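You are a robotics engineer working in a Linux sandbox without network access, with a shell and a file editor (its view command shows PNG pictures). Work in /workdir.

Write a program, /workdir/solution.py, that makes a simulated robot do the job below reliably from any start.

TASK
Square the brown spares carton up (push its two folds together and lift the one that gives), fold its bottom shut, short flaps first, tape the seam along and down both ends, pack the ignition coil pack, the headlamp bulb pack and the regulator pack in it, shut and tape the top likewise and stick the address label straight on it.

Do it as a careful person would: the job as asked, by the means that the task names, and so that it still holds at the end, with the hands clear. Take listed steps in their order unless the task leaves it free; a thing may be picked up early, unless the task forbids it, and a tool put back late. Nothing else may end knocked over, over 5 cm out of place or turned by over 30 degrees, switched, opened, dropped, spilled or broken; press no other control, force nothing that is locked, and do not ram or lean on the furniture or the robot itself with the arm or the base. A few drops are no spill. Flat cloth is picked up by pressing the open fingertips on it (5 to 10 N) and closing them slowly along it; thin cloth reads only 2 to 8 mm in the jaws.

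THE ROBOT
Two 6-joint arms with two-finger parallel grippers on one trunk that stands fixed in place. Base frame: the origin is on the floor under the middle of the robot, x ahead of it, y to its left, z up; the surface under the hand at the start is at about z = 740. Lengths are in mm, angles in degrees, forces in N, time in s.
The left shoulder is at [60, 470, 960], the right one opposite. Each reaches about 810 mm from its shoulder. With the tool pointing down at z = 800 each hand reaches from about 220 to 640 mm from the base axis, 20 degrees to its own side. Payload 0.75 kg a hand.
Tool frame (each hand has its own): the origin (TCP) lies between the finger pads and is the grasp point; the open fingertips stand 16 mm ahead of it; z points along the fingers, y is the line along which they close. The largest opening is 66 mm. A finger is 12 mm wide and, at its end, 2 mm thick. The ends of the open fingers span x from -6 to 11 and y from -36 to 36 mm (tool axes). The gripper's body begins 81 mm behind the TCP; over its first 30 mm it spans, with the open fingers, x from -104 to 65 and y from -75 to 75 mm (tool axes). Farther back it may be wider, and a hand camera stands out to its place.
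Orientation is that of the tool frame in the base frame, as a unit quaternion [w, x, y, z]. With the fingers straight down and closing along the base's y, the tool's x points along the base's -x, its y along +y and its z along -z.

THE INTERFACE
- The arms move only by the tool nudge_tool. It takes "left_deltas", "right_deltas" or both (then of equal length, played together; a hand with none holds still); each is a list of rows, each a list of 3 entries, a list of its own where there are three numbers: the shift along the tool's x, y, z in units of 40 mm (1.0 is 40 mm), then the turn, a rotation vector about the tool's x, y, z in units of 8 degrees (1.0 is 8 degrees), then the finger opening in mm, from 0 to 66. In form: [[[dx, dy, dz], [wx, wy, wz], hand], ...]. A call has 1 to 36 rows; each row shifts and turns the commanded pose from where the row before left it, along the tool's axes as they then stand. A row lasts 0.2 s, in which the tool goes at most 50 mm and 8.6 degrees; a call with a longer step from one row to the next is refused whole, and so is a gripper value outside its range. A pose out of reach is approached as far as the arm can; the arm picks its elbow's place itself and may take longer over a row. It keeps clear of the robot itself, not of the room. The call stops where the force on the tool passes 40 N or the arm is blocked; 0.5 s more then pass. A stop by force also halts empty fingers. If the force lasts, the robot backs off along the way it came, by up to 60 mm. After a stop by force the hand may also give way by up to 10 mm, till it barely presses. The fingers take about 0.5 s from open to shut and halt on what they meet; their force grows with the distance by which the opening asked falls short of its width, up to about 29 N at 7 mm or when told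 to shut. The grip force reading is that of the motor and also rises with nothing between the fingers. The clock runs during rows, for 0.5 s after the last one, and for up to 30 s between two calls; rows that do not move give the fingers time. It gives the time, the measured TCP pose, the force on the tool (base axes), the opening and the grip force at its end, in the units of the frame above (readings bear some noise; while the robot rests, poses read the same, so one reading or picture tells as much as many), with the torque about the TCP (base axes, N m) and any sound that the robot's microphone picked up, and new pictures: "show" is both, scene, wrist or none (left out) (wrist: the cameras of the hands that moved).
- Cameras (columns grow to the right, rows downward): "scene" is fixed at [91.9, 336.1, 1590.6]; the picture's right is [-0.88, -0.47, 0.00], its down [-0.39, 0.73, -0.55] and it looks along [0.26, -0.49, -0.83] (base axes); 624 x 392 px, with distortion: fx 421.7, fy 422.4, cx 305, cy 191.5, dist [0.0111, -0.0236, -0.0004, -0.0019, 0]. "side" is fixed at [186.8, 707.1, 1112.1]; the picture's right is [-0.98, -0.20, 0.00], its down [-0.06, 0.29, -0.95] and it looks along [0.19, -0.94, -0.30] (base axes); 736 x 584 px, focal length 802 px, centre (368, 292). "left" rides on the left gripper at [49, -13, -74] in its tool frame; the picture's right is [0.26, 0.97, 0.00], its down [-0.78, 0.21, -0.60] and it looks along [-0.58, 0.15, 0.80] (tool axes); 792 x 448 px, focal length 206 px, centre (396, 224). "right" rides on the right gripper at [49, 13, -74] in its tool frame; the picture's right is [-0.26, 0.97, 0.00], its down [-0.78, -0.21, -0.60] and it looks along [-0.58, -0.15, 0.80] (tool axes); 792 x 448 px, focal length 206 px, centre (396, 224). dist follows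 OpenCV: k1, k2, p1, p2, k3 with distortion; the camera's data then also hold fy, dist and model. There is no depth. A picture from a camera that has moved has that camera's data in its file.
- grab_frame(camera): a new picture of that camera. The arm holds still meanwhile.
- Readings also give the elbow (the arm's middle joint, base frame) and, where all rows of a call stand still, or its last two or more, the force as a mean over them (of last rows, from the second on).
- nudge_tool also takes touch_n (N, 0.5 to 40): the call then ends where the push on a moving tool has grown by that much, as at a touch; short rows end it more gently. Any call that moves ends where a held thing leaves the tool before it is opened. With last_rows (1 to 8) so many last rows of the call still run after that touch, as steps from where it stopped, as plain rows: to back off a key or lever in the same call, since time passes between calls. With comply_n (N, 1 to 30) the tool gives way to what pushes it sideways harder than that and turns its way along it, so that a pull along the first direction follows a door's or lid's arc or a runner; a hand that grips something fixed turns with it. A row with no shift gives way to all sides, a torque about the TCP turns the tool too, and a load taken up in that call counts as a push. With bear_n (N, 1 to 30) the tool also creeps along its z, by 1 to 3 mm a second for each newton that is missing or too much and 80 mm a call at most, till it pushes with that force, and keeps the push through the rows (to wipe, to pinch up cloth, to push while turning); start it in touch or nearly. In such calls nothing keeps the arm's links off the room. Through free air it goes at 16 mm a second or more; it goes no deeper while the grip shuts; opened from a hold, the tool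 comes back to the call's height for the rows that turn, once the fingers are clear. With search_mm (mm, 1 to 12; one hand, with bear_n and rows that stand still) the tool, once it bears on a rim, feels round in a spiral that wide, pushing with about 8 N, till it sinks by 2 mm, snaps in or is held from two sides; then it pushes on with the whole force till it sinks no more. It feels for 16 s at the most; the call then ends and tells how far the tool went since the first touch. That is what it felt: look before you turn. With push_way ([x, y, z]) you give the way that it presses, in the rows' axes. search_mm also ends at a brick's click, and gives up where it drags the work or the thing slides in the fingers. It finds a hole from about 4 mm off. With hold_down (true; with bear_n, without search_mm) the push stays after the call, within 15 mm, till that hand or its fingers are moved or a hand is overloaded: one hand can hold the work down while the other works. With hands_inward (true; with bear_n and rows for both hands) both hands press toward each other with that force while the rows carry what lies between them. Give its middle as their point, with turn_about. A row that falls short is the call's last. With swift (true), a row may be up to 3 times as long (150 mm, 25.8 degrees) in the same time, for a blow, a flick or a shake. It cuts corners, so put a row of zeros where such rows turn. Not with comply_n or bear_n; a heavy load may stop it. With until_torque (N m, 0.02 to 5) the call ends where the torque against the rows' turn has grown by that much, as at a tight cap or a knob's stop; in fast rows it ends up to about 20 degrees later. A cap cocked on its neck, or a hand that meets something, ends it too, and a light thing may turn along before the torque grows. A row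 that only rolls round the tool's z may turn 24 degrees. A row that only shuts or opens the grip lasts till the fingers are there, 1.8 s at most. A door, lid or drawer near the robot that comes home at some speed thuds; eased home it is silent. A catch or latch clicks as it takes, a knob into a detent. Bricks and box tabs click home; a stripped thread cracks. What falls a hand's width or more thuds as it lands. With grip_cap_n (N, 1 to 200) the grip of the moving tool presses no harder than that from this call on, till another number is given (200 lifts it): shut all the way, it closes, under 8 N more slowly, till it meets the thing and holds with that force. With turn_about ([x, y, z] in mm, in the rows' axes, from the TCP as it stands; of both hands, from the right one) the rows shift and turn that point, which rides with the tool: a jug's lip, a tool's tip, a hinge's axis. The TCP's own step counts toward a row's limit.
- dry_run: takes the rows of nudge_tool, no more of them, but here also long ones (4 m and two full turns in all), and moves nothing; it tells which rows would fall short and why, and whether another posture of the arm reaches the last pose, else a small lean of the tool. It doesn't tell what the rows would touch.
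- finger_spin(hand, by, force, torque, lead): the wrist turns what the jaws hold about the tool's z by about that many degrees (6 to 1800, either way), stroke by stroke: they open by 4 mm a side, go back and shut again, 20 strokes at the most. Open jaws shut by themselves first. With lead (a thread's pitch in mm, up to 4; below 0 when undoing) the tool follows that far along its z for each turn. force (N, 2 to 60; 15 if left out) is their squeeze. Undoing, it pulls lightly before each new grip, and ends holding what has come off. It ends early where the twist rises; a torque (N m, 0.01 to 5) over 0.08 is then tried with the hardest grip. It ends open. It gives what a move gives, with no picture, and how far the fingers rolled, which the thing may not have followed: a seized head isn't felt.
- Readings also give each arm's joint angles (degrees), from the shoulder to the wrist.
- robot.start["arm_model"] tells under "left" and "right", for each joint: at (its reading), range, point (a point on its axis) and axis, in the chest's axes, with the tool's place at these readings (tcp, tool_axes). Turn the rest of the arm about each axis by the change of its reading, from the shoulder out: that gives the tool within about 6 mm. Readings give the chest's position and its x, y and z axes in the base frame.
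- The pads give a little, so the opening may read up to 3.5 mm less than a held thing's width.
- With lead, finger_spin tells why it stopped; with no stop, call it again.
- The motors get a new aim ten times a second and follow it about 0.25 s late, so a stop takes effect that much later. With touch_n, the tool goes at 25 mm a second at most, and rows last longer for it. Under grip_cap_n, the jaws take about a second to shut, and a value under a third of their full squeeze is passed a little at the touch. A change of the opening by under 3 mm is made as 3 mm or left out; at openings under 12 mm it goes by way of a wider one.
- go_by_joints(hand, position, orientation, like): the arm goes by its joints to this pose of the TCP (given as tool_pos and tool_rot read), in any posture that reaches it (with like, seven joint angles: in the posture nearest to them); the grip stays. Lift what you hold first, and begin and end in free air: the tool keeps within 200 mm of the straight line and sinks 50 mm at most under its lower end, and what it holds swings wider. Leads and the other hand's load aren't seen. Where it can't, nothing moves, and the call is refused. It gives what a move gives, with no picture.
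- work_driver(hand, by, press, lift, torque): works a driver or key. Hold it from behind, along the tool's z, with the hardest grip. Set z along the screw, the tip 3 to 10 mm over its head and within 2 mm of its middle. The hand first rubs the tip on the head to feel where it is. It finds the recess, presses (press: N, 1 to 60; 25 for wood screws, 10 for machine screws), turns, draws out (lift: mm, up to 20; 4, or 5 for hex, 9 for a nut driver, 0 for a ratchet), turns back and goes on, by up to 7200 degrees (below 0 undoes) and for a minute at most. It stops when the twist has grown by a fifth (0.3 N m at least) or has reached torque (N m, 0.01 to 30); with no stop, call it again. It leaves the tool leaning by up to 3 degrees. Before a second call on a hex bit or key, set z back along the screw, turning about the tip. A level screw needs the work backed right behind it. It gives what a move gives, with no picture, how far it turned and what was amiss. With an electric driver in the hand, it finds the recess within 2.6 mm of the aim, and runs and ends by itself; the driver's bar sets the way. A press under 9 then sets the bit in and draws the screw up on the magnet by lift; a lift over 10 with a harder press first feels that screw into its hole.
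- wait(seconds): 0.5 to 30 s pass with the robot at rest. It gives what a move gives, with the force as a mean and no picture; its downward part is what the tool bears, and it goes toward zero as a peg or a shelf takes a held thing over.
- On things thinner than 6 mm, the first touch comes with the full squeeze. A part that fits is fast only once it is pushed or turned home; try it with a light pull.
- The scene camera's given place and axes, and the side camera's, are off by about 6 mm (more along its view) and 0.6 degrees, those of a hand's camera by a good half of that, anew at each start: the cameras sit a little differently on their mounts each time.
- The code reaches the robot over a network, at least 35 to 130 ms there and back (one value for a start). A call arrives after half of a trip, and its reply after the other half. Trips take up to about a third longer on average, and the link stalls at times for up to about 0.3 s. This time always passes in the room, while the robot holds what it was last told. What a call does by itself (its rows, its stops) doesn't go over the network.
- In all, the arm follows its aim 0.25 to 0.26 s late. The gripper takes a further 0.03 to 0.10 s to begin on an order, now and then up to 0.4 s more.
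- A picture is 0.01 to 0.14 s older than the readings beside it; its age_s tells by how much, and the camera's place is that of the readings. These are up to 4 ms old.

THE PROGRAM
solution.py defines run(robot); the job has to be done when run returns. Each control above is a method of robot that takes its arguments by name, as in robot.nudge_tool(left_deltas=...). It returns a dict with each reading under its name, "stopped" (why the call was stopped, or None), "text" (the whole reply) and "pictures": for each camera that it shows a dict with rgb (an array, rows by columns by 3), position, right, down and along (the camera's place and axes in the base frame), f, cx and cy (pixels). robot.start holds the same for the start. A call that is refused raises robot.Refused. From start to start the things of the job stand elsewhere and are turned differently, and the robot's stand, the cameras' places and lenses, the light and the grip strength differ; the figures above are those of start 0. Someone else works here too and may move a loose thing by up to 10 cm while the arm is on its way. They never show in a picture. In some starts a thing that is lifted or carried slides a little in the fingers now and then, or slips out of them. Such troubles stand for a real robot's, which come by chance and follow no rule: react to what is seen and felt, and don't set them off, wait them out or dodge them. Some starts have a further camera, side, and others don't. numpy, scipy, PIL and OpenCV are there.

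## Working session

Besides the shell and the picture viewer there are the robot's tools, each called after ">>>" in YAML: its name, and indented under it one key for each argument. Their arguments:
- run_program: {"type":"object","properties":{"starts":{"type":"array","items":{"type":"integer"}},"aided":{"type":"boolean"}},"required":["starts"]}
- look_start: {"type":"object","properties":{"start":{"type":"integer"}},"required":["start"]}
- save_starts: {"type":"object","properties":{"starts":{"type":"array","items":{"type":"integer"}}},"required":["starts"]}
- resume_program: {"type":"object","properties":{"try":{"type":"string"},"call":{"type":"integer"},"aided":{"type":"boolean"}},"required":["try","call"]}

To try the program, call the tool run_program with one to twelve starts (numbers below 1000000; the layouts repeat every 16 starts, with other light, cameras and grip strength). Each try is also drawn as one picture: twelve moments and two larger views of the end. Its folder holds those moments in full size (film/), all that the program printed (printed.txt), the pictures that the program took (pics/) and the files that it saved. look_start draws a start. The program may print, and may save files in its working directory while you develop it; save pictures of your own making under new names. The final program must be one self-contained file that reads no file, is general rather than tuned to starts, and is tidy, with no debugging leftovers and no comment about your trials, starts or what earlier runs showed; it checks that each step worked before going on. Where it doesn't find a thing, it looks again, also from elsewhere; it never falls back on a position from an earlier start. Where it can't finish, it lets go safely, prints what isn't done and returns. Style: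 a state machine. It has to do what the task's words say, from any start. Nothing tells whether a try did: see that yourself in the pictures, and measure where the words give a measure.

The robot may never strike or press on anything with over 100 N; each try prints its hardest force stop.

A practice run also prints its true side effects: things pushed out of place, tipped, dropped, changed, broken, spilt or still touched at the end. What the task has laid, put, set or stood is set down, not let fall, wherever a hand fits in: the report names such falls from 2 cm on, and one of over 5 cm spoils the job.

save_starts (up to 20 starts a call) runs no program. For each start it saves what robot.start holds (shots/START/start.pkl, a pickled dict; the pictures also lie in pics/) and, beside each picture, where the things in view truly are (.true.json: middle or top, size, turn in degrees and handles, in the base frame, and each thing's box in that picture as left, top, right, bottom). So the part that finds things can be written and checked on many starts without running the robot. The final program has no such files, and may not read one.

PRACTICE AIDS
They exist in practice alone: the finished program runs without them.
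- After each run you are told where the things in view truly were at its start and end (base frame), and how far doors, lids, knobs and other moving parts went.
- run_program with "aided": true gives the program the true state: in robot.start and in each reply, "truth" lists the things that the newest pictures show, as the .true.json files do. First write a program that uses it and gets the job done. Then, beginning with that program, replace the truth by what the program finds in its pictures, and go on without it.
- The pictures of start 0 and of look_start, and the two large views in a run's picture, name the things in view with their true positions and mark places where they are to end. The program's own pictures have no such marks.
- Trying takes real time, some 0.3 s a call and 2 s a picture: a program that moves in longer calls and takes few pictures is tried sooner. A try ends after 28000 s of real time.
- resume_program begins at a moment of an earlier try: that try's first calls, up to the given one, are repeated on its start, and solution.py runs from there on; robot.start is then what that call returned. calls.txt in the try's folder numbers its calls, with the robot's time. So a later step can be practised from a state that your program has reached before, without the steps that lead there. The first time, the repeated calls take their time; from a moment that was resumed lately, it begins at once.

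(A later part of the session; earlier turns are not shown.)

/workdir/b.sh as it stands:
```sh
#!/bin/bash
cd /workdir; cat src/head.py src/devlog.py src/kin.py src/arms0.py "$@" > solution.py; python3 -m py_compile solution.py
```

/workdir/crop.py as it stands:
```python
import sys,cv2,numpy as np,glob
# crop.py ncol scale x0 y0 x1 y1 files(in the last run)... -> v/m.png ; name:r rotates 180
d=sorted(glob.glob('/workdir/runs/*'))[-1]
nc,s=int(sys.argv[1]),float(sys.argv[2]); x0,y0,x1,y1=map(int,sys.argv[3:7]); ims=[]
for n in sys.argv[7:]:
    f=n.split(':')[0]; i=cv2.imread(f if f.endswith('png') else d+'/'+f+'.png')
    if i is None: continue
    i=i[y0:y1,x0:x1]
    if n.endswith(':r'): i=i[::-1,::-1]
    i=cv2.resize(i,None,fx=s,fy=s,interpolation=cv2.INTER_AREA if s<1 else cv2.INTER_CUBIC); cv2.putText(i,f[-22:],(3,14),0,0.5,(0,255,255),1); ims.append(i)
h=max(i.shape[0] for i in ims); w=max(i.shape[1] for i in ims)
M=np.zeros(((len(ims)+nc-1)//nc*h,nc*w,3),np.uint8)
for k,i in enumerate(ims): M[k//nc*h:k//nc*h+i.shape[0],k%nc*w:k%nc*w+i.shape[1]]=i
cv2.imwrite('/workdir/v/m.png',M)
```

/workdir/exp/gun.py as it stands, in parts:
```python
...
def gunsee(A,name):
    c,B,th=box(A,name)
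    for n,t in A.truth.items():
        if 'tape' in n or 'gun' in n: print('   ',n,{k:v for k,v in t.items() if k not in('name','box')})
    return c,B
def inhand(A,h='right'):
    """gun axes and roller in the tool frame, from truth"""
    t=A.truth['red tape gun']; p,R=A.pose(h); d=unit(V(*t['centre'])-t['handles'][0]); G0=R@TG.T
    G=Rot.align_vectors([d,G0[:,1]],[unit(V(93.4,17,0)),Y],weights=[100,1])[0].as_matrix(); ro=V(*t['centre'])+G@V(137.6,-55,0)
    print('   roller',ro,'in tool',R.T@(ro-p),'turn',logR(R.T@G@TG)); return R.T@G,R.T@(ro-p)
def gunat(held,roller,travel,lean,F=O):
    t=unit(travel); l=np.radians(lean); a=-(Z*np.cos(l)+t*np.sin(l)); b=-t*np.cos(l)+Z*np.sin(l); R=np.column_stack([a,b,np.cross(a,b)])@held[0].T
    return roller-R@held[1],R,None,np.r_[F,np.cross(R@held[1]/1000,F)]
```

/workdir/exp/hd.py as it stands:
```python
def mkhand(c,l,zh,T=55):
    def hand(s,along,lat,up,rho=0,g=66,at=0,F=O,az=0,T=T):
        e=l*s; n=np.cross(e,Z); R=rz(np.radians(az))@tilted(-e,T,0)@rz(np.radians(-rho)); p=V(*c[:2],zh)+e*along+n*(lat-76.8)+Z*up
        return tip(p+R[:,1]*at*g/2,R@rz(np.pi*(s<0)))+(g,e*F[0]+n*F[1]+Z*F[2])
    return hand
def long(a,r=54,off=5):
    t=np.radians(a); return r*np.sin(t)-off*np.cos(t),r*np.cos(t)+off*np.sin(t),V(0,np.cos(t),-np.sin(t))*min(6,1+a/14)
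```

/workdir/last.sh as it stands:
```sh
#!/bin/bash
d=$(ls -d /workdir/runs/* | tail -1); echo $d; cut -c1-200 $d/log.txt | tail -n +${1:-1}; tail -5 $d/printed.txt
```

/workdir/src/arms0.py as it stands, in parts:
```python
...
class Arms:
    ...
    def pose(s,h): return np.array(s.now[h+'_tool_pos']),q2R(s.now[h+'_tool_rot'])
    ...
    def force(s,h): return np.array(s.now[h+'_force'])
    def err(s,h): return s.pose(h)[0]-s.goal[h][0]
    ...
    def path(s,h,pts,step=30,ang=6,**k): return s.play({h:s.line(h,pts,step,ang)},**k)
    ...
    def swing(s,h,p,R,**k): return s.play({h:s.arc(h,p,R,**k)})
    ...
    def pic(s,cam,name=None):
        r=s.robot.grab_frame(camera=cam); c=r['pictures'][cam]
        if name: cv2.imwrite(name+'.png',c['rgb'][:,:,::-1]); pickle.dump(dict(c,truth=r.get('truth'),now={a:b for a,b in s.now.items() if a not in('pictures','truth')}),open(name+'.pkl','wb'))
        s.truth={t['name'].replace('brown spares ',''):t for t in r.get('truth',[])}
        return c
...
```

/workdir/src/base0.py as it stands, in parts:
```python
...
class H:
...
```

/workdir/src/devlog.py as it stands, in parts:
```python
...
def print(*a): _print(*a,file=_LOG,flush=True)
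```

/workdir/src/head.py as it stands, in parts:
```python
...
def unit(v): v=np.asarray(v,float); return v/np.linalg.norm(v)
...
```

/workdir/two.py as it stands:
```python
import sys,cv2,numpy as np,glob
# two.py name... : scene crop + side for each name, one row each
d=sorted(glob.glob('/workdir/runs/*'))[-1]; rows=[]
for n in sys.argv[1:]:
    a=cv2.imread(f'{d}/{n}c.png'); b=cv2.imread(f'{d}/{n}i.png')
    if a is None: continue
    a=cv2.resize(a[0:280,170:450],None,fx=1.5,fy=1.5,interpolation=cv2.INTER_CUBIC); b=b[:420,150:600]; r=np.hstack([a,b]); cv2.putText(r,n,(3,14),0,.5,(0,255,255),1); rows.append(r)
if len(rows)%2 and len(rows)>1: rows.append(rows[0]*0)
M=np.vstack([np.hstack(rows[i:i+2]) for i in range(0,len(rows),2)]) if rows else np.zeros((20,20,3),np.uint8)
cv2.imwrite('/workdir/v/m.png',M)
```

>>> resume_program:
  try: "052_start0"
  call: 146
  aided: true

```text
start 0: the program ran to its end; ended at 203 s after 15 calls; force stops 0; side effects: pk carton back bottom is still touched; pk carton front bottom is still touched; pk gun is still touched; picture: runs/053_start0/film.png
truly, at the start (base frame, mm): brown spares carton middle [387.0, -150.0, 742.0], turned -90.0 degrees; ignition coil pack middle [332.0, 198.0, 770.0], turned -90.0 degrees; brown spares carton inside top [342.0, -150.0, 818.0], turned -90.0 degrees; headlamp bulb pack middle [287.0, 90.0, 771.0], turned -90.0 degrees; regulator pack middle [377.0, 90.0, 767.0], turned -90.0 degrees; address label middle [506.0, 120.0, 815.0], turned -90.0 degrees; small goods board middle [332.0, 130.0, 744.0], turned -90.0 degrees; label feeder middle [532.0, 120.0, 777.0], turned -90.0 degrees; brown spares carton left bottom flap middle [302.0, -115.0, 748.0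], turned to 0.0 degrees (shut 90.0, open 0.0); brown spares carton front bottom flap middle [298.0, -150.0, 742.0], turned to 0.0 degrees (shut 90.0, open 0.0); brown spares carton left wall middle [387.0, -115.0, 748.0], turned to 2.0 degrees (shut 90.0, open 0.0); brown spares carton left top flap middle [472.0, -115.0, 748.0], turned to 0.0 degrees (shut 90.0, open 0.0); brown spares carton back bottom flap middle [298.0, -300.0, 751.0], turned to 0.0 degrees (shut 90.0, open 0.0); brown spares carton back wall middle [387.0, -300.0, 751.0], turned to 178.0 degrees (shut 90.0, open 0.0); brown spares carton front top flap middle [476.0, -150.0, 742.0], turned to 0.0 degrees (shut 90.0, open 0.0); brown spares carton back top flap middle [476.0, -300.0, 751.0], turned to 0.0 degrees (shut 90.0, open 0.0)
truly, at the end (base frame, mm): brown spares carton middle [286.0, -138.0, 866.0], turned -99.0 degrees; ignition coil pack middle [332.0, 198.0, 770.0], turned -90.0 degrees; brown spares carton inside top [362.0, -150.0, 911.0], turned -99.0 degrees; headlamp bulb pack middle [287.0, 90.0, 771.0], turned -90.0 degrees; regulator pack middle [371.0, 86.0, 767.0], turned -87.0 degrees; address label middle [506.0, 120.0, 815.0], turned -90.0 degrees; brown spares carton left bottom flap middle [372.0, -80.0, 913.0], turned to 90.0 degrees (shut 90.0, open 0.0); brown spares carton front bottom flap middle [324.0, -144.0, 917.0], turned to 89.8 degrees (shut 90.0, open 0.0); brown spares carton back bottom flap middle [399.0, -162.0, 917.0], turned to 90.3 degrees (shut 90.0, open 0.0); brown spares carton left wall middle [380.0, -43.0, 866.0], turned to 87.5 degrees (shut 90.0, open 0.0); red tape gun middle [346.0, -256.0, 1077.0], turned -103.0 degrees; brown spares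 carton back wall middle [437.0, -168.0, 866.0], turned to 92.5 degrees (shut 90.0, open 0.0); brown spares carton right bottom flap middle [351.0, -226.0, 913.0], turned to 90.0 degrees (shut 90.0, open 0.0); brown spares carton left top flap middle [380.0, -43.0, 782.0], turned to 0.0 degrees (shut 90.0, open 0.0); brown spares carton front top flap middle [287.0, -138.0, 778.0], turned to 0.3 degrees (shut 90.0, open 0.0); brown spares carton back top flap middle [436.0, -168.0, 778.0], turned to 1.0 degrees (shut 90.0, open 0.0)
truly, parts that move: brown spares carton left bottom flap turns from 90 (shut) to 0 (open) degrees: 0 at the start, 0 to 90 on the way, 90 at the end; brown spares carton front bottom flap turns from 90 (shut) to 0 (open) degrees: 0 at the start, 0 to 89.9 on the way, 89.8 at the end; brown spares carton left wall turns from 90 (shut) to 0 (open) degrees: 2 at the start, 2 to 87.5 on the way, 87.5 at the end; brown spares carton left top flap turns from 90 (shut) to 0 (open) degrees: 0 at the start, 0 to 0 on the way, 0 at the end; brown spares carton back bottom flap turns from 90 (shut) to 0 (open) degrees: 0 at the start, 0 to 90.3 on the way, 90.3 at the end; brown spares carton back wall turns from 90 (shut) to 0 (open) degrees: 178 at the start, 92.5 to 178 on the way, 92.5 at the end; brown spares carton front top flap turns from 90 (shut) to 0 (open) degrees: 0 at the start, 0 to 1.8 on the way, 0.3 at the end; brown spares carton back top flap turns from 90 (shut) to 0 (open) degrees: 0 at the start, 0 to 1 on the way, 1 at the end
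```

```bash
cd /workdir && ./last.sh | grep -v 'red tape'; python3 two.py g1 g2 g3 g4; tail -1 runs/053_start0/calls.txt
```

```text
/workdir/runs/053_start0
resumed (np.float64(0.40000000000011937), '/workdir/runs/052_start0/states.pkl')
BOX b [ 353.  -196.   866.3] l [-0.17, -0.99, -0.0] h [0.0, 0.0, -1.0] th 87.4
   TRUTH back B:90; back T:1; front B:90; front T:2; left B:90; left T:0; right B:90
   roller [ 401.1 -365.7  895.5] in tool [-54.1 -29.5 200.4] turn [-2.8 16.8 -1.4]
192.4 r 316 -340 1080 err -2 0 -2 est 1 0 3 g 21.6 
BOX g1 [ 353.  -196.   866.3] l [-0.17, -0.99, -0.0] h [0.0, 0.0, -1.0] th 87.4
   TRUTH back B:90; back T:1; front B:90; front T:2; left B:90; left T:0; right B:90
   roller [ 319.  -349.6  869.5] in tool [-58.5 -24.1 201.4] turn [-3.7 16.4 -1.9]
193.3 r 320 -328 1083 err -2 0 -1 est 1 0 2 g 21.6 
195.2 r 326 -309 1085 err 2 4 1 est 0 6 0 g 21.8 
BOX g2 [ 353.  -195.1  866.7] l [-0.17, -0.99, 0.0] h [-0.0, -0.0, -1.0] th 87.4
   TRUTH back B:90; back T:1; front B:90; front T:2; left B:90; left T:0; right B:90
   roller [ 335.8 -315.7  872.9] in tool [-58.8 -20.4 203. ] turn [-4.8 16.2 -2.4]
197.3 r 326 -308 1119 err 2 5 0 est -1 5 2 g 22.0 
BOX g3 [ 353.1 -195.1  866.9] l [-0.17, -0.99, 0.0] h [-0.0, -0.0, -1.0] th 87.4
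   TRUTH back B:90; back T:1; front B:90; front T:2; left B:90; left T:0; right B:90
   roller [ 335.  -314.7  907.9] in tool [-59.  -17.7 202.3] turn [-5.3 16.3 -2.7]
202.7 r 348 -213 1134 err 6 -3 -5 est -1 9 -1 g 23.2 
   >> heard: rip
BOX g4 [ 361.8 -153.1  866.3] l [-0.16, -0.99, -0.0] h [0.0, 0.0, -1.0] th 87.5
   TRUTH back B:90; back T:1; front B:90; front T:0; left B:90; left T:0; right B:90
   roller [ 342.9 -263.4  929. ] in tool [-62.2  -9.8 201.3] turn [-7.5 16.  -3.8]
161 202.8 s grab_frame
```

View /workdir/v/m.png

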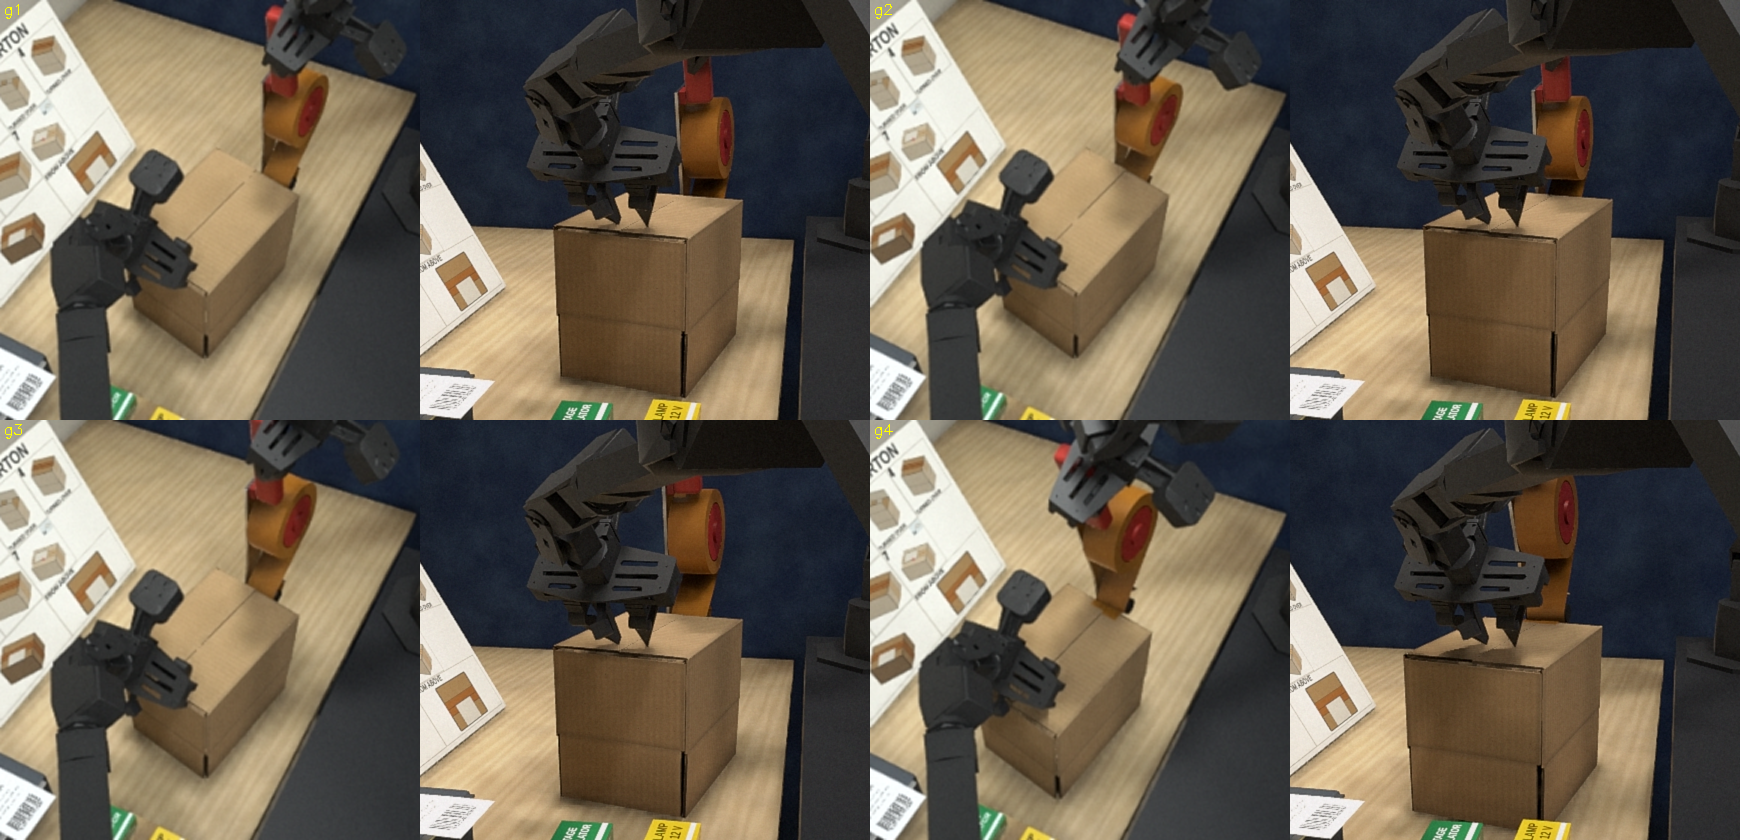

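```bash
cd /workdir && cat > exp/e1.py <<'E'
def run(robot):
    A=Arms(robot); h='right'
    c,B=gunsee(A,'b'); A.pic('left','l0'); A.pic('right','r0'); print(A.now['text'][:1500]); print(list(A.truth)); print(A.err('left'))
E
./b.sh exp/sq.py exp/tr.py exp/hd.py exp/gun.py exp/e1.py; python3 -c "
import pickle
d=pickle.load(open('runs/053_start0/g4c.pkl','rb')); print(d['now']['text'][:1500]); print([t['name'] for t in d['truth']])"; python3 crop.py 3 5 270 50 380 170 g2c g3c g4c
```

```text
t: 202.7
left_tool_pos: [362.4, -110.0, 933.2]
left_tool_rot: [0.239, 0.719, 0.581, -0.296]
left_force: [0.9, -0.2, 9.6]
left_wrist_torque: [0.01, 0.04, -0.05]
left_finger_gap: 32.8
left_grasp_force: 0.2
left_joint angles: [53.2, 46.1, 0.0, 53.5, 40.3, 55.0, -65.2]
left_elbow: [213.9, 263.9, 1125.0]
right_tool_pos: [347.9, -213.2, 1133.8]
right_tool_rot: [0.155, 0.975, -0.066, 0.144]
right_force: [-5.8, -16.8, -6.9]
right_wrist_torque: [-1.05, 0.13, 0.17]
right_finger_gap: 23.2
right_grasp_force: 28.9
right_joint angles: [53.7, 9.1, 0.0, 67.7, -25.0, 108.0, -125.4]
right_elbow: [123.0, -383.9, 1247.0]
right joints allow a turn about the tool's z of: [300.0, -50.0]
chest position: [0.1, -0.1, 960.0]
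chest axes: [[1.0, 0.0, 0.0002], [0.0, 1.0, 0.0001], [-0.0002, -0.0001, 1.0]]
heard: rip
stops so far: 2, the hardest at 41 N
['brown spares carton', 'ignition coil pack', 'brown spares carton inside', 'headlamp bulb pack', 'regulator pack', 'address label', 'brown spares carton left bottom flap', 'brown spares carton front bottom flap', 'brown spares carton back bottom flap', 'brown spares carton left wall', 'red tape gun', 'brown spares carton back wall', 'brown spares carton right bottom flap', 'brown spares carton left top flap', 'brown spares carton front top flap', 'brown spares carton back top flap']
```

View /workdir/v/m.png

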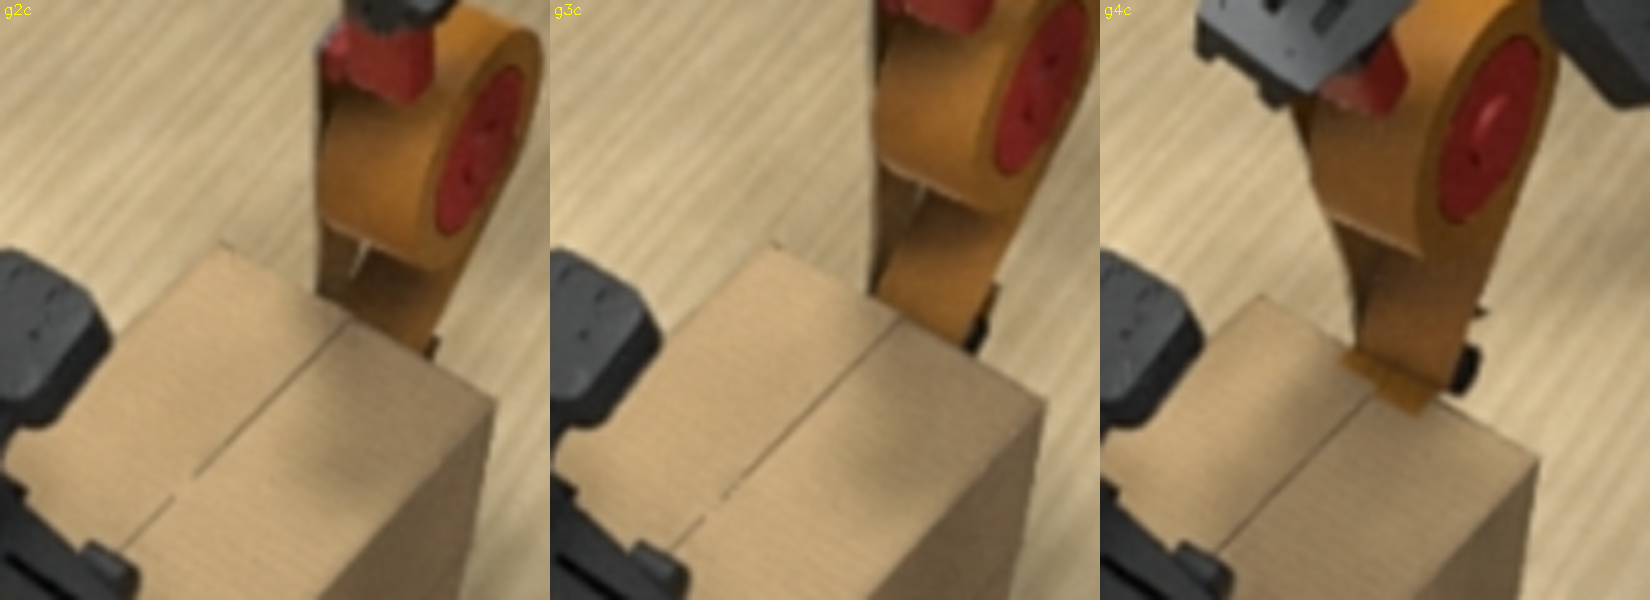

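```bash
cd /workdir && cat > exp/e1.py <<'E'
def run(robot):
    A=Arms(robot); h='right'
    c,B=gunsee(A,'b'); A.pic('left','l0'); A.pic('right','r0')
    t=-unit(B[:,0]*[1,1,0]); C=c+Z*52; held=inhand(A)
    A.path('left',[(None,None,None,-Z*24-t*3)],free=False)
    G=lambda al,up,lean,F=O:gunat(held,C+t*al+Z*up,t,lean,F)
    A.path(h,[G(-112,12,20,t*3-Z*12)],step=4,free=False); gunsee(A,'g1'); inhand(A)
    for i,al in enumerate((-95,-75,-55)):
        A.path(h,[G(al,12,20,t*3-Z*12)],step=3,free=False); print(A.force(h),A.force('left')); gunsee(A,f'g{i+2}'); inhand(A)
    A.pic('left','l1'); A.pic('right','r1')
E
./b.sh exp/sq.py exp/tr.py exp/hd.py exp/gun.py exp/e1.py
```

```text
(no output)
```

>>> resume_program:
  try: "053_start0"
  call: 161
  aided: true

```text
start 0: the program ran to its end; ended at 213 s after 19 calls; force stops 0; side effects: pk carton back bottom is still touched; pk carton front bottom is still touched; pk gun is still touched; picture: runs/054_start0/film.png
truly, at the start (base frame, mm): brown spares carton middle [387.0, -150.0, 742.0], turned -90.0 degrees; ignition coil pack middle [332.0, 198.0, 770.0], turned -90.0 degrees; brown spares carton inside top [342.0, -150.0, 818.0], turned -90.0 degrees; headlamp bulb pack middle [287.0, 90.0, 771.0], turned -90.0 degrees; regulator pack middle [377.0, 90.0, 767.0], turned -90.0 degrees; address label middle [506.0, 120.0, 815.0], turned -90.0 degrees; small goods board middle [332.0, 130.0, 744.0], turned -90.0 degrees; label feeder middle [532.0, 120.0, 777.0], turned -90.0 degrees; brown spares carton left bottom flap middle [302.0, -115.0, 748.0], turned to 0.0 degrees (shut 90.0, open 0.0); brown spares carton front bottom flap middle [298.0, -150.0, 742.0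], turned to 0.0 degrees (shut 90.0, open 0.0); brown spares carton left wall middle [387.0, -115.0, 748.0], turned to 2.0 degrees (shut 90.0, open 0.0); brown spares carton left top flap middle [472.0, -115.0, 748.0], turned to 0.0 degrees (shut 90.0, open 0.0); brown spares carton back bottom flap middle [298.0, -300.0, 751.0], turned to 0.0 degrees (shut 90.0, open 0.0); brown spares carton back wall middle [387.0, -300.0, 751.0], turned to 178.0 degrees (shut 90.0, open 0.0); brown spares carton front top flap middle [476.0, -150.0, 742.0], turned to 0.0 degrees (shut 90.0, open 0.0); brown spares carton back top flap middle [476.0, -300.0, 751.0], turned to 0.0 degrees (shut 90.0, open 0.0)
truly, at the end (base frame, mm): brown spares carton middle [291.0, -101.0, 866.0], turned -99.0 degrees; ignition coil pack middle [332.0, 198.0, 770.0], turned -90.0 degrees; brown spares carton inside top [367.0, -113.0, 911.0], turned -99.0 degrees; headlamp bulb pack middle [287.0, 90.0, 771.0], turned -90.0 degrees; regulator pack middle [371.0, 86.0, 767.0], turned -87.0 degrees; address label middle [506.0, 120.0, 815.0], turned -90.0 degrees; brown spares carton front bottom flap middle [329.0, -107.0, 917.0], turned to 90.1 degrees (shut 90.0, open 0.0); brown spares carton back bottom flap middle [404.0, -124.0, 917.0], turned to 90.3 degrees (shut 90.0, open 0.0); brown spares carton left bottom flap middle [376.0, -43.0, 913.0], turned to 90.0 degrees (shut 90.0, open 0.0); brown spares carton right bottom flap middle [356.0, -189.0, 913.0], turned to 90.0 degrees (shut 90.0, open 0.0); red tape gun middle [357.0, -225.0, 1073.0], turned -106.0 degrees; brown spares carton back wall middle [442.0, -130.0, 866.0], turned to 92.3 degrees (shut 90.0, open 0.0); brown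 spares carton left wall middle [383.0, -5.0, 866.0], turned to 87.7 degrees (shut 90.0, open 0.0); brown spares carton front top flap middle [291.0, -101.0, 778.0], turned to 0.1 degrees (shut 90.0, open 0.0); brown spares carton back top flap middle [442.0, -130.0, 778.0], turned to 0.3 degrees (shut 90.0, open 0.0); brown spares carton left top flap middle [383.0, -5.0, 782.0], turned to 0.0 degrees (shut 90.0, open 0.0)
truly, parts that move: brown spares carton left bottom flap turns from 90 (shut) to 0 (open) degrees: 0 at the start, 0 to 90 on the way, 90 at the end; brown spares carton front bottom flap turns from 90 (shut) to 0 (open) degrees: 0 at the start, 0 to 90.1 on the way, 90.1 at the end; brown spares carton left wall turns from 90 (shut) to 0 (open) degrees: 2 at the start, 2 to 87.7 on the way, 87.7 at the end; brown spares carton left top flap turns from 90 (shut) to 0 (open) degrees: 0 at the start, 0 to 0 on the way, 0 at the end; brown spares carton back bottom flap turns from 90 (shut) to 0 (open) degrees: 0 at the start, 0 to 90.3 on the way, 90.3 at the end; brown spares carton back wall turns from 90 (shut) to 0 (open) degrees: 178 at the start, 92.3 to 178 on the way, 92.3 at the end; brown spares carton front top flap turns from 90 (shut) to 0 (open) degrees: 0 at the start, -0.4 to 1.8 on the way, 0.1 at the end; brown spares carton back top flap turns from 90 (shut) to 0 (open) degrees: 0 at the start, 0 to 1.7 on the way, 0.3 at the end
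```

```bash
cd /workdir && ./last.sh | grep -v 'red tape\|TRUTH'; python3 crop.py 2 1 0 0 792 448 l0 r0 l1 r1; cp v/m.png v/n.png; python3 crop.py 4 3 250 50 380 200 g1c g2c g3c g4c; tail -1 runs/054_start0/calls.txt
```

```text
/workdir/runs/054_start0
resumed (np.float64(0.3000000000000256), '/workdir/runs/053_start0/states.pkl')
BOX b [ 361.8 -153.1  866.3] l [-0.16, -0.99, -0.0] h [0.0, 0.0, -1.0] th 87.5
   roller [ 342.9 -263.4  929. ] in tool [-62.2  -9.7 201.3] turn [-7.5 16.  -3.8]
204.9 l 356 -114 933 err -16 -7 10 est 5 -9 -26 g 32.8 
206.4 r 345 -231 1133 err 2 -1 -6 est 2 9 -5 g 23.2 
BOX g1 [ 361.6 -153.1  866.3] l [-0.16, -0.99, -0.0] h [0.0, 0.0, -1.0] th 87.6
   roller [ 344.3 -267.   924.8] in tool [-59.5  -9.4 202.5] turn [-7.5 16.6 -3.8]
208.3 r 352 -223 1132 err 7 -10 -7 est 0 14 -2 g 23.8 
[ -7.8 -19.9  -4.7] [ 2.2 -1.9 18. ]
BOX g2 [ 362.7 -153.1  866.3] l [-0.16, -0.99, -0.0] h [0.0, 0.0, -1.0] th 87.6
   roller [ 348.  -267.7  924.9] in tool [-61.7  -6.3 202.3] turn [-8.2 16.  -4.2]
210.4 r 356 -205 1131 err 7 -11 -8 est 0 14 -1 g 25.0 
[ -7.8 -21.1  -3.7] [ 1.6 -0.5 17.7]
BOX g3 [ 363.5 -137.1  866.3] l [-0.16, -0.99, -0.0] h [0.0, 0.0, -1.0] th 87.6
   roller [ 348.7 -251.   924.9] in tool [-62.8  -3.5 201.8] turn [-8.8 15.8 -4.5]
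212.6 r 360 -183 1131 err 8 -9 -7 est -1 12 -2 g 25.8 
[ -7.7 -20.3  -4.7] [ 1.5 -0.6 18.1]
BOX g4 [ 366.3 -115.5  866.3] l [-0.15, -0.99, -0.0] h [0.0, 0.0, -1.0] th 87.7
   roller [ 353.7 -229.8  924.9] in tool [-64.3  -1.8 201.7] turn [-9.3 15.7 -4.8]
180 212.9 s grab_frame
```

View /workdir/v/m.png

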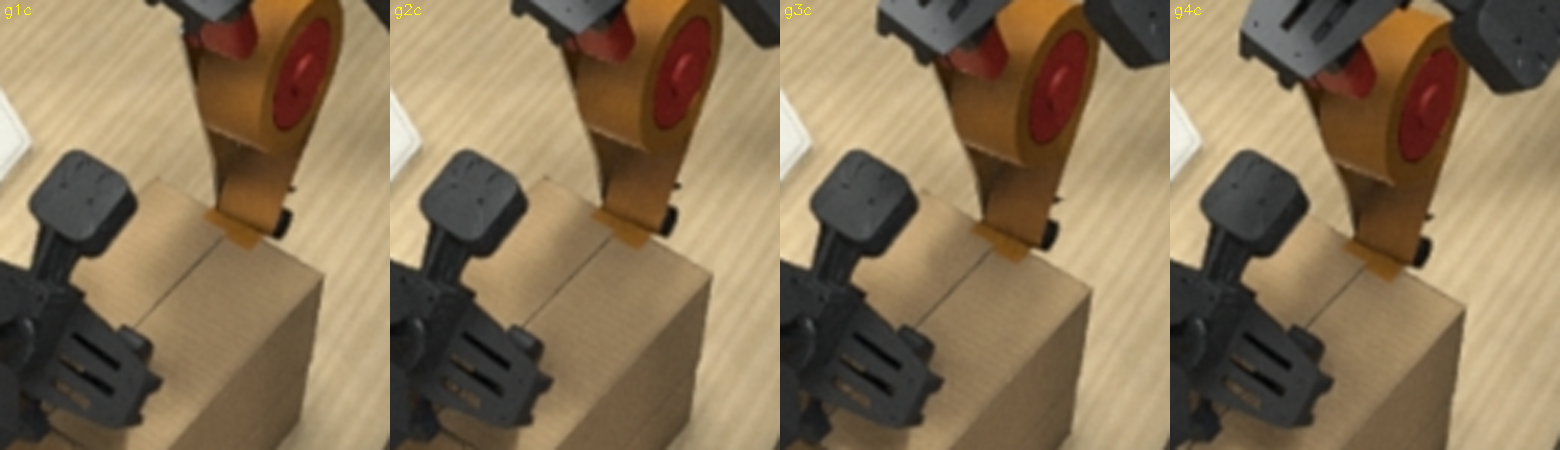

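View /workdir/v/n.png

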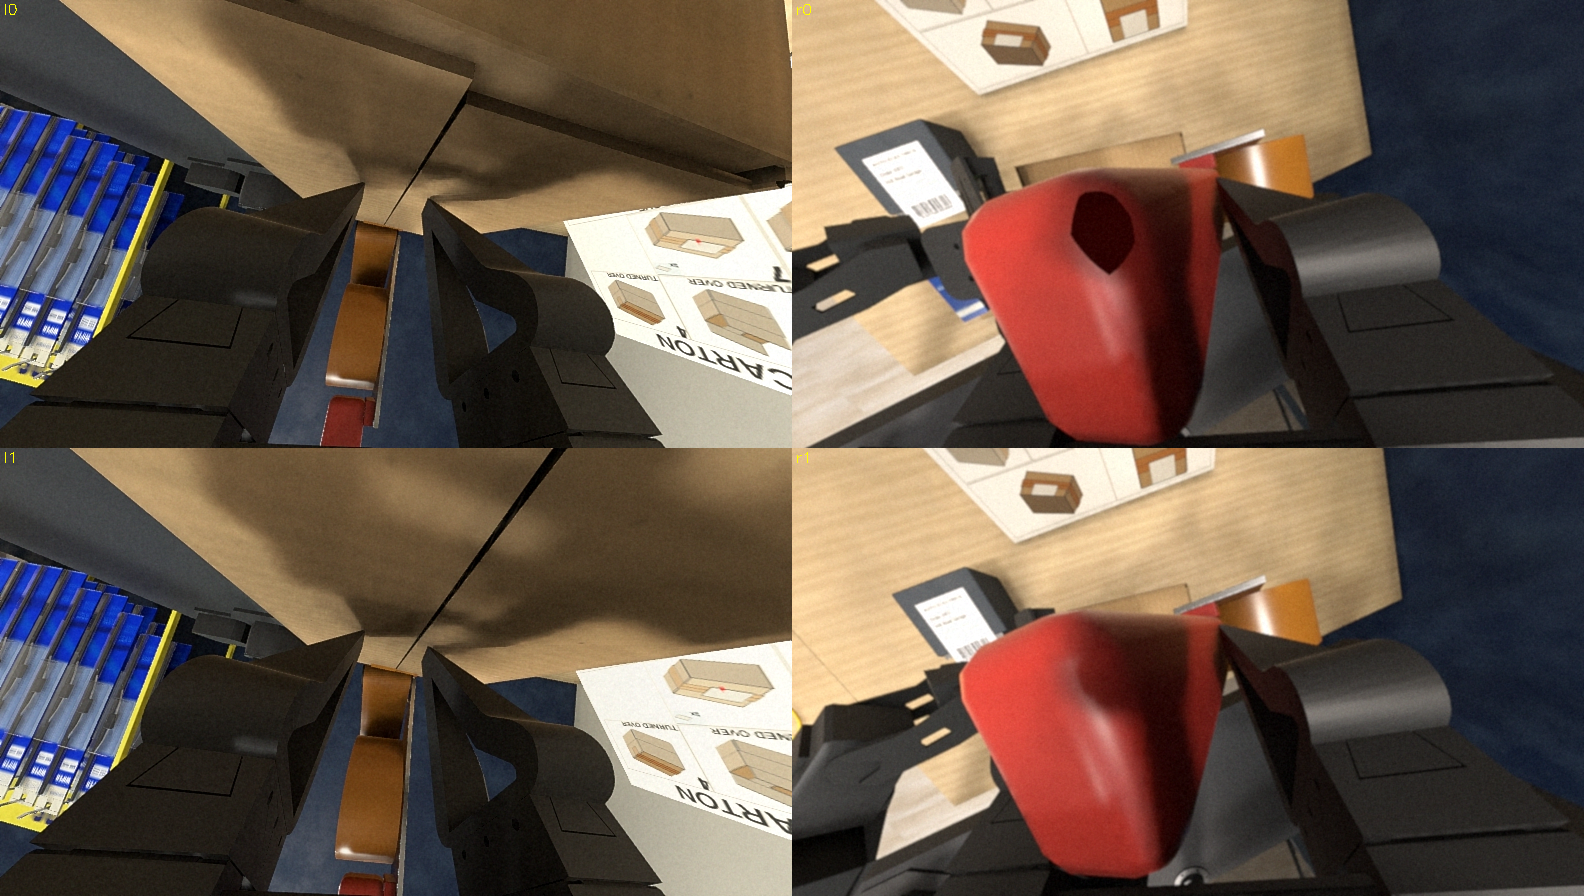

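```bash
cd /workdir && cat > exp/e1.py <<'E'
def run(robot):
    A=Arms(robot); h='right'
    c,B=gunsee(A,'b')
    t=-unit(B[:,0]*[1,1,0]); C=c+Z*52; held=inhand(A)
    A.path('left',[(None,None,None,-Z*22-t*3)],free=False)
    G=lambda al,up,lean,F=O:gunat(held,C+t*al+Z*up,t,lean,F)
    def rep(n):
        c,B=gunsee(A,n); H=inhand(A); p,R=A.pose(h); r=p+R@H[1]-c; print('   => along',round(r@t),'up',round(r[2]-52),'F',A.force(h))
    A.path(h,[G(-112,22,20,t*3)],step=4,free=False); rep('g1')
    A.path(h,[G(-92,22,20,t*3)],step=4,free=False); rep('g2')
    A.path(h,[G(-92,12,20,t*3-Z*8)],step=4,free=False); rep('g3')
    for i,al in enumerate((-70,-45,-20)):
        A.path(h,[G(al,12,20,t*3-Z*8)],step=4,free=False); rep(f'g{i+4}')
E
./b.sh exp/sq.py exp/tr.py exp/hd.py exp/gun.py exp/e1.py
```

```text
(no output)
```

>>> resume_program:
  try: "053_start0"
  call: 161
  aided: true

```text
start 0: the program ran to its end; ended at 216 s after 21 calls; force stops 0; side effects: pk carton back bottom is still touched; pk carton front bottom is still touched; pk gun is still touched; picture: runs/055_start0/film.png
truly, at the start (base frame, mm): brown spares carton middle [387.0, -150.0, 742.0], turned -90.0 degrees; ignition coil pack middle [332.0, 198.0, 770.0], turned -90.0 degrees; brown spares carton inside top [342.0, -150.0, 818.0], turned -90.0 degrees; headlamp bulb pack middle [287.0, 90.0, 771.0], turned -90.0 degrees; regulator pack middle [377.0, 90.0, 767.0], turned -90.0 degrees; address label middle [506.0, 120.0, 815.0], turned -90.0 degrees; small goods board middle [332.0, 130.0, 744.0], turned -90.0 degrees; label feeder middle [532.0, 120.0, 777.0], turned -90.0 degrees; brown spares carton left bottom flap middle [302.0, -115.0,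 748.0], turned to 0.0 degrees (shut 90.0, open 0.0); brown spares carton front bottom flap middle [298.0, -150.0, 742.0], turned to 0.0 degrees (shut 90.0, open 0.0); brown spares carton left wall middle [387.0, -115.0, 748.0], turned to 2.0 degrees (shut 90.0, open 0.0); brown spares carton left top flap middle [472.0, -115.0, 748.0], turned to 0.0 degrees (shut 90.0, open 0.0); brown spares carton back bottom flap middle [298.0, -300.0, 751.0], turned to 0.0 degrees (shut 90.0, open 0.0); brown spares carton back wall middle [387.0, -300.0, 751.0], turned to 178.0 degrees (shut 90.0, open 0.0); brown spares carton front top flap middle [476.0, -150.0, 742.0], turned to 0.0 degrees (shut 90.0, open 0.0); brown spares carton back top flap middle [476.0, -300.0, 751.0], turned to 0.0 degrees (shut 90.0, open 0.0)
truly, at the end (base frame, mm): brown spares carton middle [287.0, -138.0, 866.0], turned -99.0 degrees; ignition coil pack middle [332.0, 198.0, 770.0], turned -90.0 degrees; brown spares carton inside top [362.0, -150.0, 911.0], turned -99.0 degrees; headlamp bulb pack middle [287.0, 90.0, 771.0], turned -90.0 degrees; regulator pack middle [371.0, 86.0, 767.0], turned -87.0 degrees; address label middle [506.0, 120.0, 815.0], turned -90.0 degrees; brown spares carton left bottom flap middle [372.0, -80.0, 913.0], turned to 90.0 degrees (shut 90.0, open 0.0); brown spares carton front bottom flap middle [324.0, -144.0, 917.0], turned to 90.3 degrees (shut 90.0, open 0.0); brown spares carton back bottom flap middle [399.0, -162.0, 917.0], turned to 90.3 degrees (shut 90.0, open 0.0); brown spares carton left wall middle [380.0, -43.0, 866.0], turned to 87.5 degrees (shut 90.0, open 0.0); red tape gun middle [361.0, -169.0, 1080.0], turned -99.0 degrees; brown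 spares carton right bottom flap middle [351.0, -226.0, 913.0], turned to 90.0 degrees (shut 90.0, open 0.0); brown spares carton back wall middle [437.0, -168.0, 866.0], turned to 92.4 degrees (shut 90.0, open 0.0); brown spares carton left top flap middle [380.0, -43.0, 782.0], turned to 0.0 degrees (shut 90.0, open 0.0); brown spares carton front top flap middle [287.0, -138.0, 778.0], turned to 0.2 degrees (shut 90.0, open 0.0); brown spares carton back top flap middle [436.0, -168.0, 778.0], turned to 1.1 degrees (shut 90.0, open 0.0)
truly, parts that move: brown spares carton left bottom flap turns from 90 (shut) to 0 (open) degrees: 0 at the start, 0 to 90 on the way, 90 at the end; brown spares carton front bottom flap turns from 90 (shut) to 0 (open) degrees: 0 at the start, 0 to 90.3 on the way, 90.3 at the end; brown spares carton left wall turns from 90 (shut) to 0 (open) degrees: 2 at the start, 2 to 87.6 on the way, 87.5 at the end; brown spares carton left top flap turns from 90 (shut) to 0 (open) degrees: 0 at the start, 0 to 0 on the way, 0 at the end; brown spares carton back bottom flap turns from 90 (shut) to 0 (open) degrees: 0 at the start, 0 to 90.3 on the way, 90.3 at the end; brown spares carton back wall turns from 90 (shut) to 0 (open) degrees: 178 at the start, 92.4 to 178 on the way, 92.4 at the end; brown spares carton front top flap turns from 90 (shut) to 0 (open) degrees: 0 at the start, 0 to 0.3 on the way, 0.2 at the end; brown spares carton back top flap turns from 90 (shut) to 0 (open) degrees: 0 at the start, 0 to 1.1 on the way, 1.1 at the end
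```

```bash
cd /workdir && ./last.sh | grep -v 'red tape\|TRUTH'; python3 crop.py 6 2.2 250 50 380 220 g1c g2c g3c g4c g5c g6c; tail -1 runs/055_start0/calls.txt
```

```text
/workdir/runs/055_start0
resumed (np.float64(0.3000000000000256), '/workdir/runs/053_start0/states.pkl')
BOX b [ 361.8 -153.1  866.3] l [-0.16, -0.99, -0.0] h [0.0, 0.0, -1.0] th 87.5
   roller [ 342.9 -263.4  929. ] in tool [-62.2  -9.7 201.3] turn [-7.5 16.  -3.8]
204.5 l 356 -114 933 err -16 -7 9 est 5 -9 -25 g 32.8 
206.3 r 344 -221 1146 err 1 9 -3 est 0 1 2 g 21.6 
BOX g1 [ 361.7 -153.1  866.3] l [-0.16, -0.99, -0.0] h [0.0, 0.0, -1.0] th 87.6
   roller [ 348.7 -231.8  933.4] in tool [-61.5 -29.4 201.8] turn [-2.6 16.1 -1.3]
   => along -80 up 15 F [ 7.  11.5  3.5]
208.0 r 347 -205 1149 err 1 5 1 est 0 2 0 g 21.6 
BOX g2 [ 361.7 -153.1  866.3] l [-0.16, -0.99, -0.0] h [0.0, 0.0, -1.0] th 87.6
   roller [ 354.6 -217.3  937.2] in tool [-59.8 -28.4 201.8] turn [-3.1 16.5 -1.5]
   => along -65 up 19 F [ -6.4 -10.2 -12.3]
209.9 r 346 -207 1145 err 1 3 7 est 1 3 -13 g 21.6 
   >> heard: rip
BOX g3 [ 361.8 -153.1  866.3] l [-0.16, -0.99, -0.0] h [0.0, 0.0, -1.0] th 87.5
   roller [ 356.3 -216.9  933.5] in tool [-60.4 -27.8 201.4] turn [-3.2 16.4 -1.6]
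   => along -64 up 15 F [ 4.7  5.1 13.6]
211.8 r 352 -186 1145 err 3 2 6 est 1 5 -13 g 21.6 
   >> heard: rip
BOX g4 [ 362.1 -153.1  866.3] l [-0.16, -0.99, -0.0] h [0.0, 0.0, -1.0] th 87.5
   roller [ 360.7 -196.1  933.4] in tool [-61.8 -29.4 200.3] turn [-2.8 16.  -1.4]
   => along -43 up 15 F [-4.2 -9.9  3.5]
213.9 r 357 -161 1145 err 3 3 6 est 1 5 -13 g 21.8 
   >> heard: rip
BOX g5 [ 362.1 -153.1  866.3] l [-0.16, -0.99, -0.0] h [0.0, 0.0, -1.0] th 87.5
   roller [ 362.1 -173.1  933.1] in tool [-64.5 -26.2 200.3] turn [-3.7 15.5 -1.9]
   => along -20 up 15 F [ -3.5 -10.4   2.5]
216.0 r 361 -138 1144 err 3 2 6 est 2 6 -13 g 21.8 
   >> heard: rip
BOX g6 [ 362.1 -153.1  866.3] l [-0.16, -0.99, -0.0] h [0.0, 0.0, -1.0] th 87.5
   roller [ 365.3 -151.5  932.9] in tool [-64.7 -26.1 200.2] turn [-3.8 15.7 -1.9]
   => along 2 up 15 F [ -5.8 -12.1   0.8]
182 216.1 s grab_frame
```

View /workdir/v/m.png

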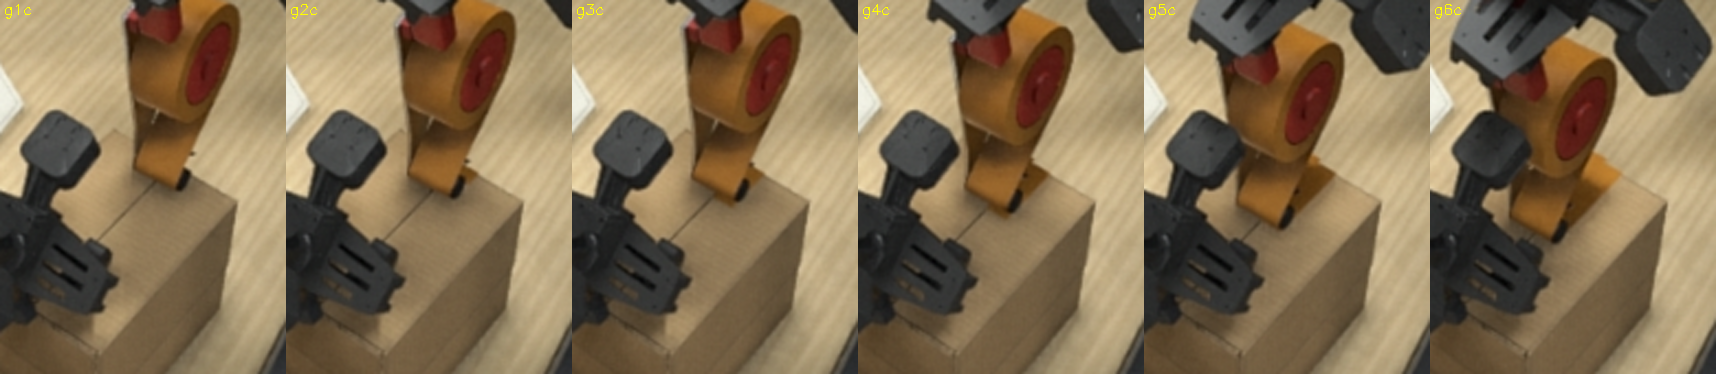

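```bash
cd /workdir && ls runs/055_start0/film runs/055_start0/pics | head -50; python3 -c "
import cv2;print(cv2.imread('runs/055_start0/film.png').shape)"
```

```text
runs/055_start0/film:
00_203s.png
01_203s.png
02_203s.png
03_203s.png
04_206s.png
05_208s.png
06_210s.png
07_212s.png
08_214s.png
09_214s.png
10_216s.png
11_216s.png

runs/055_start0/pics:
204_scene.json
204_scene.png
205_side.json
205_side.png
206_scene.json
206_scene.png
209_side.json
209_side.png
210_scene.json
210_scene.png
212_side.json
212_side.png
213_scene.json
213_scene.png
215_side.json
215_side.png
216_scene.json
216_scene.png
218_side.json
218_side.png
219_scene.json
219_scene.png
221_side.json
221_side.png
222_scene.json
222_scene.png
224_side.json
224_side.png
225_scene.json
225_scene.png
(1000, 1280, 3)
```

View /workdir/runs/055_start0/film.png

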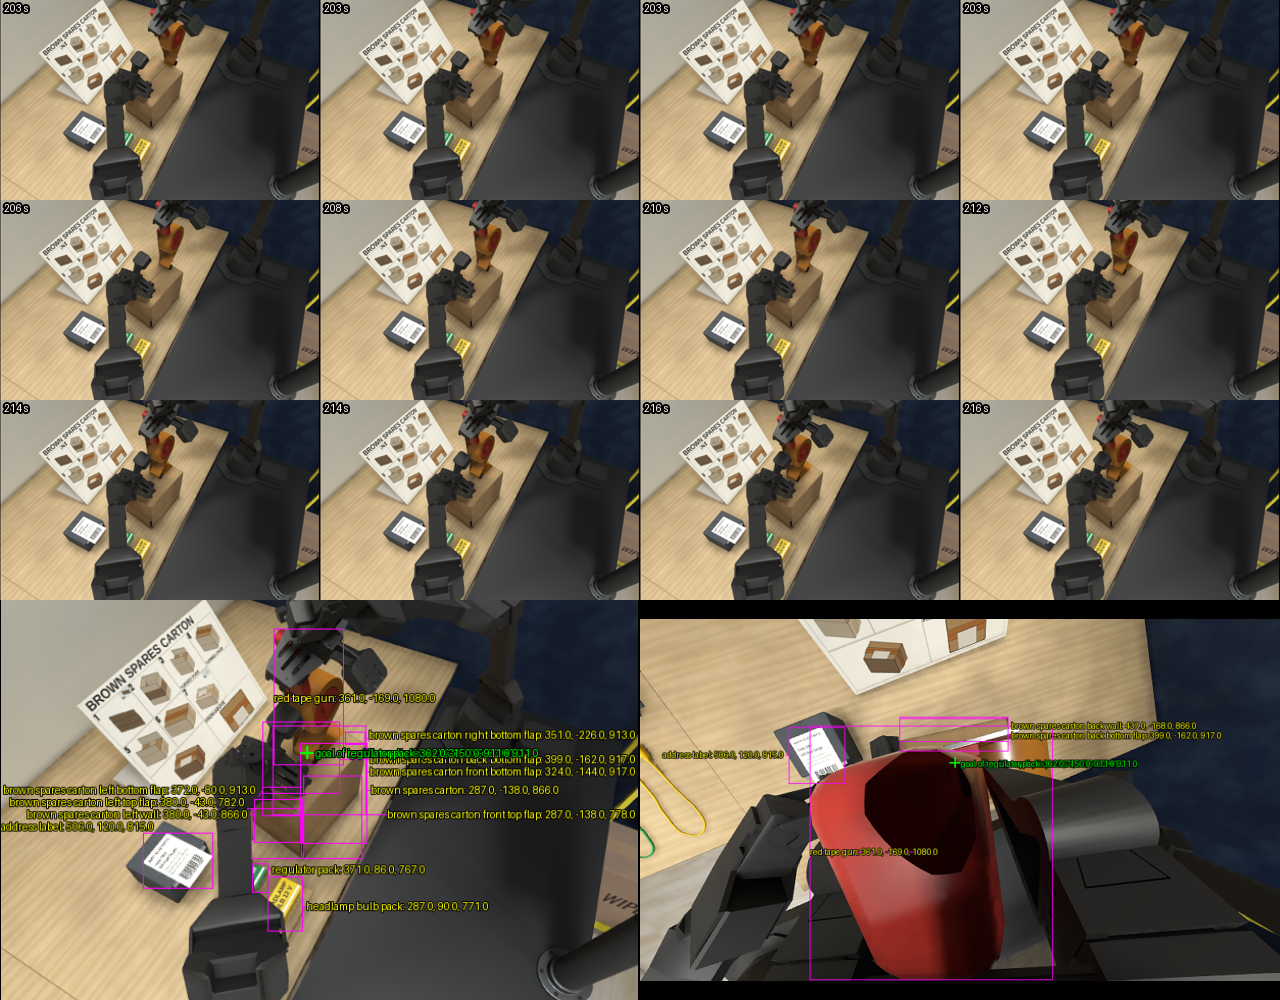

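```bash
cd /workdir && cat > exp/e1.py <<'E'
def run(robot):
    A=Arms(robot); h='right'
    c,B=gunsee(A,'b')
    t=-unit(B[:,0]*[1,1,0]); C=c+Z*52; held=inhand(A)
    A.path('left',[(None,None,None,O),(A.goal['left'][0]+Z*30+t*60,),(A.goal['left'][0]+Z*40+t*200,)],free=False)
    G=lambda al,up,lean,F=O:gunat(held,C+t*al+Z*up,t,lean,F)
    def rep(n):
        c,B=gunsee(A,n); H=inhand(A); p,R=A.pose(h); r=p+R@H[1]-c; print('   => along',round(r@t),'up',round(r[2]-52),'F',A.force(h))
    rep('g1')
    A.path(h,[G(40,15,10,t*2-Z*6)],step=6,free=False); rep('g2')
    A.path(h,[G(40,15,10),G(40,60,10)],step=6,free=False); rep('g3')
    A.path(h,[G(-60,90,10)],step=12,free=False); rep('g4')
    A.path(h,[G(-260,60,0)],step=20,free=False); rep('g5'); A.pic('right','r5')
E
./b.sh exp/sq.py exp/tr.py exp/hd.py exp/gun.py exp/e1.py
```

```text
(no output)
```

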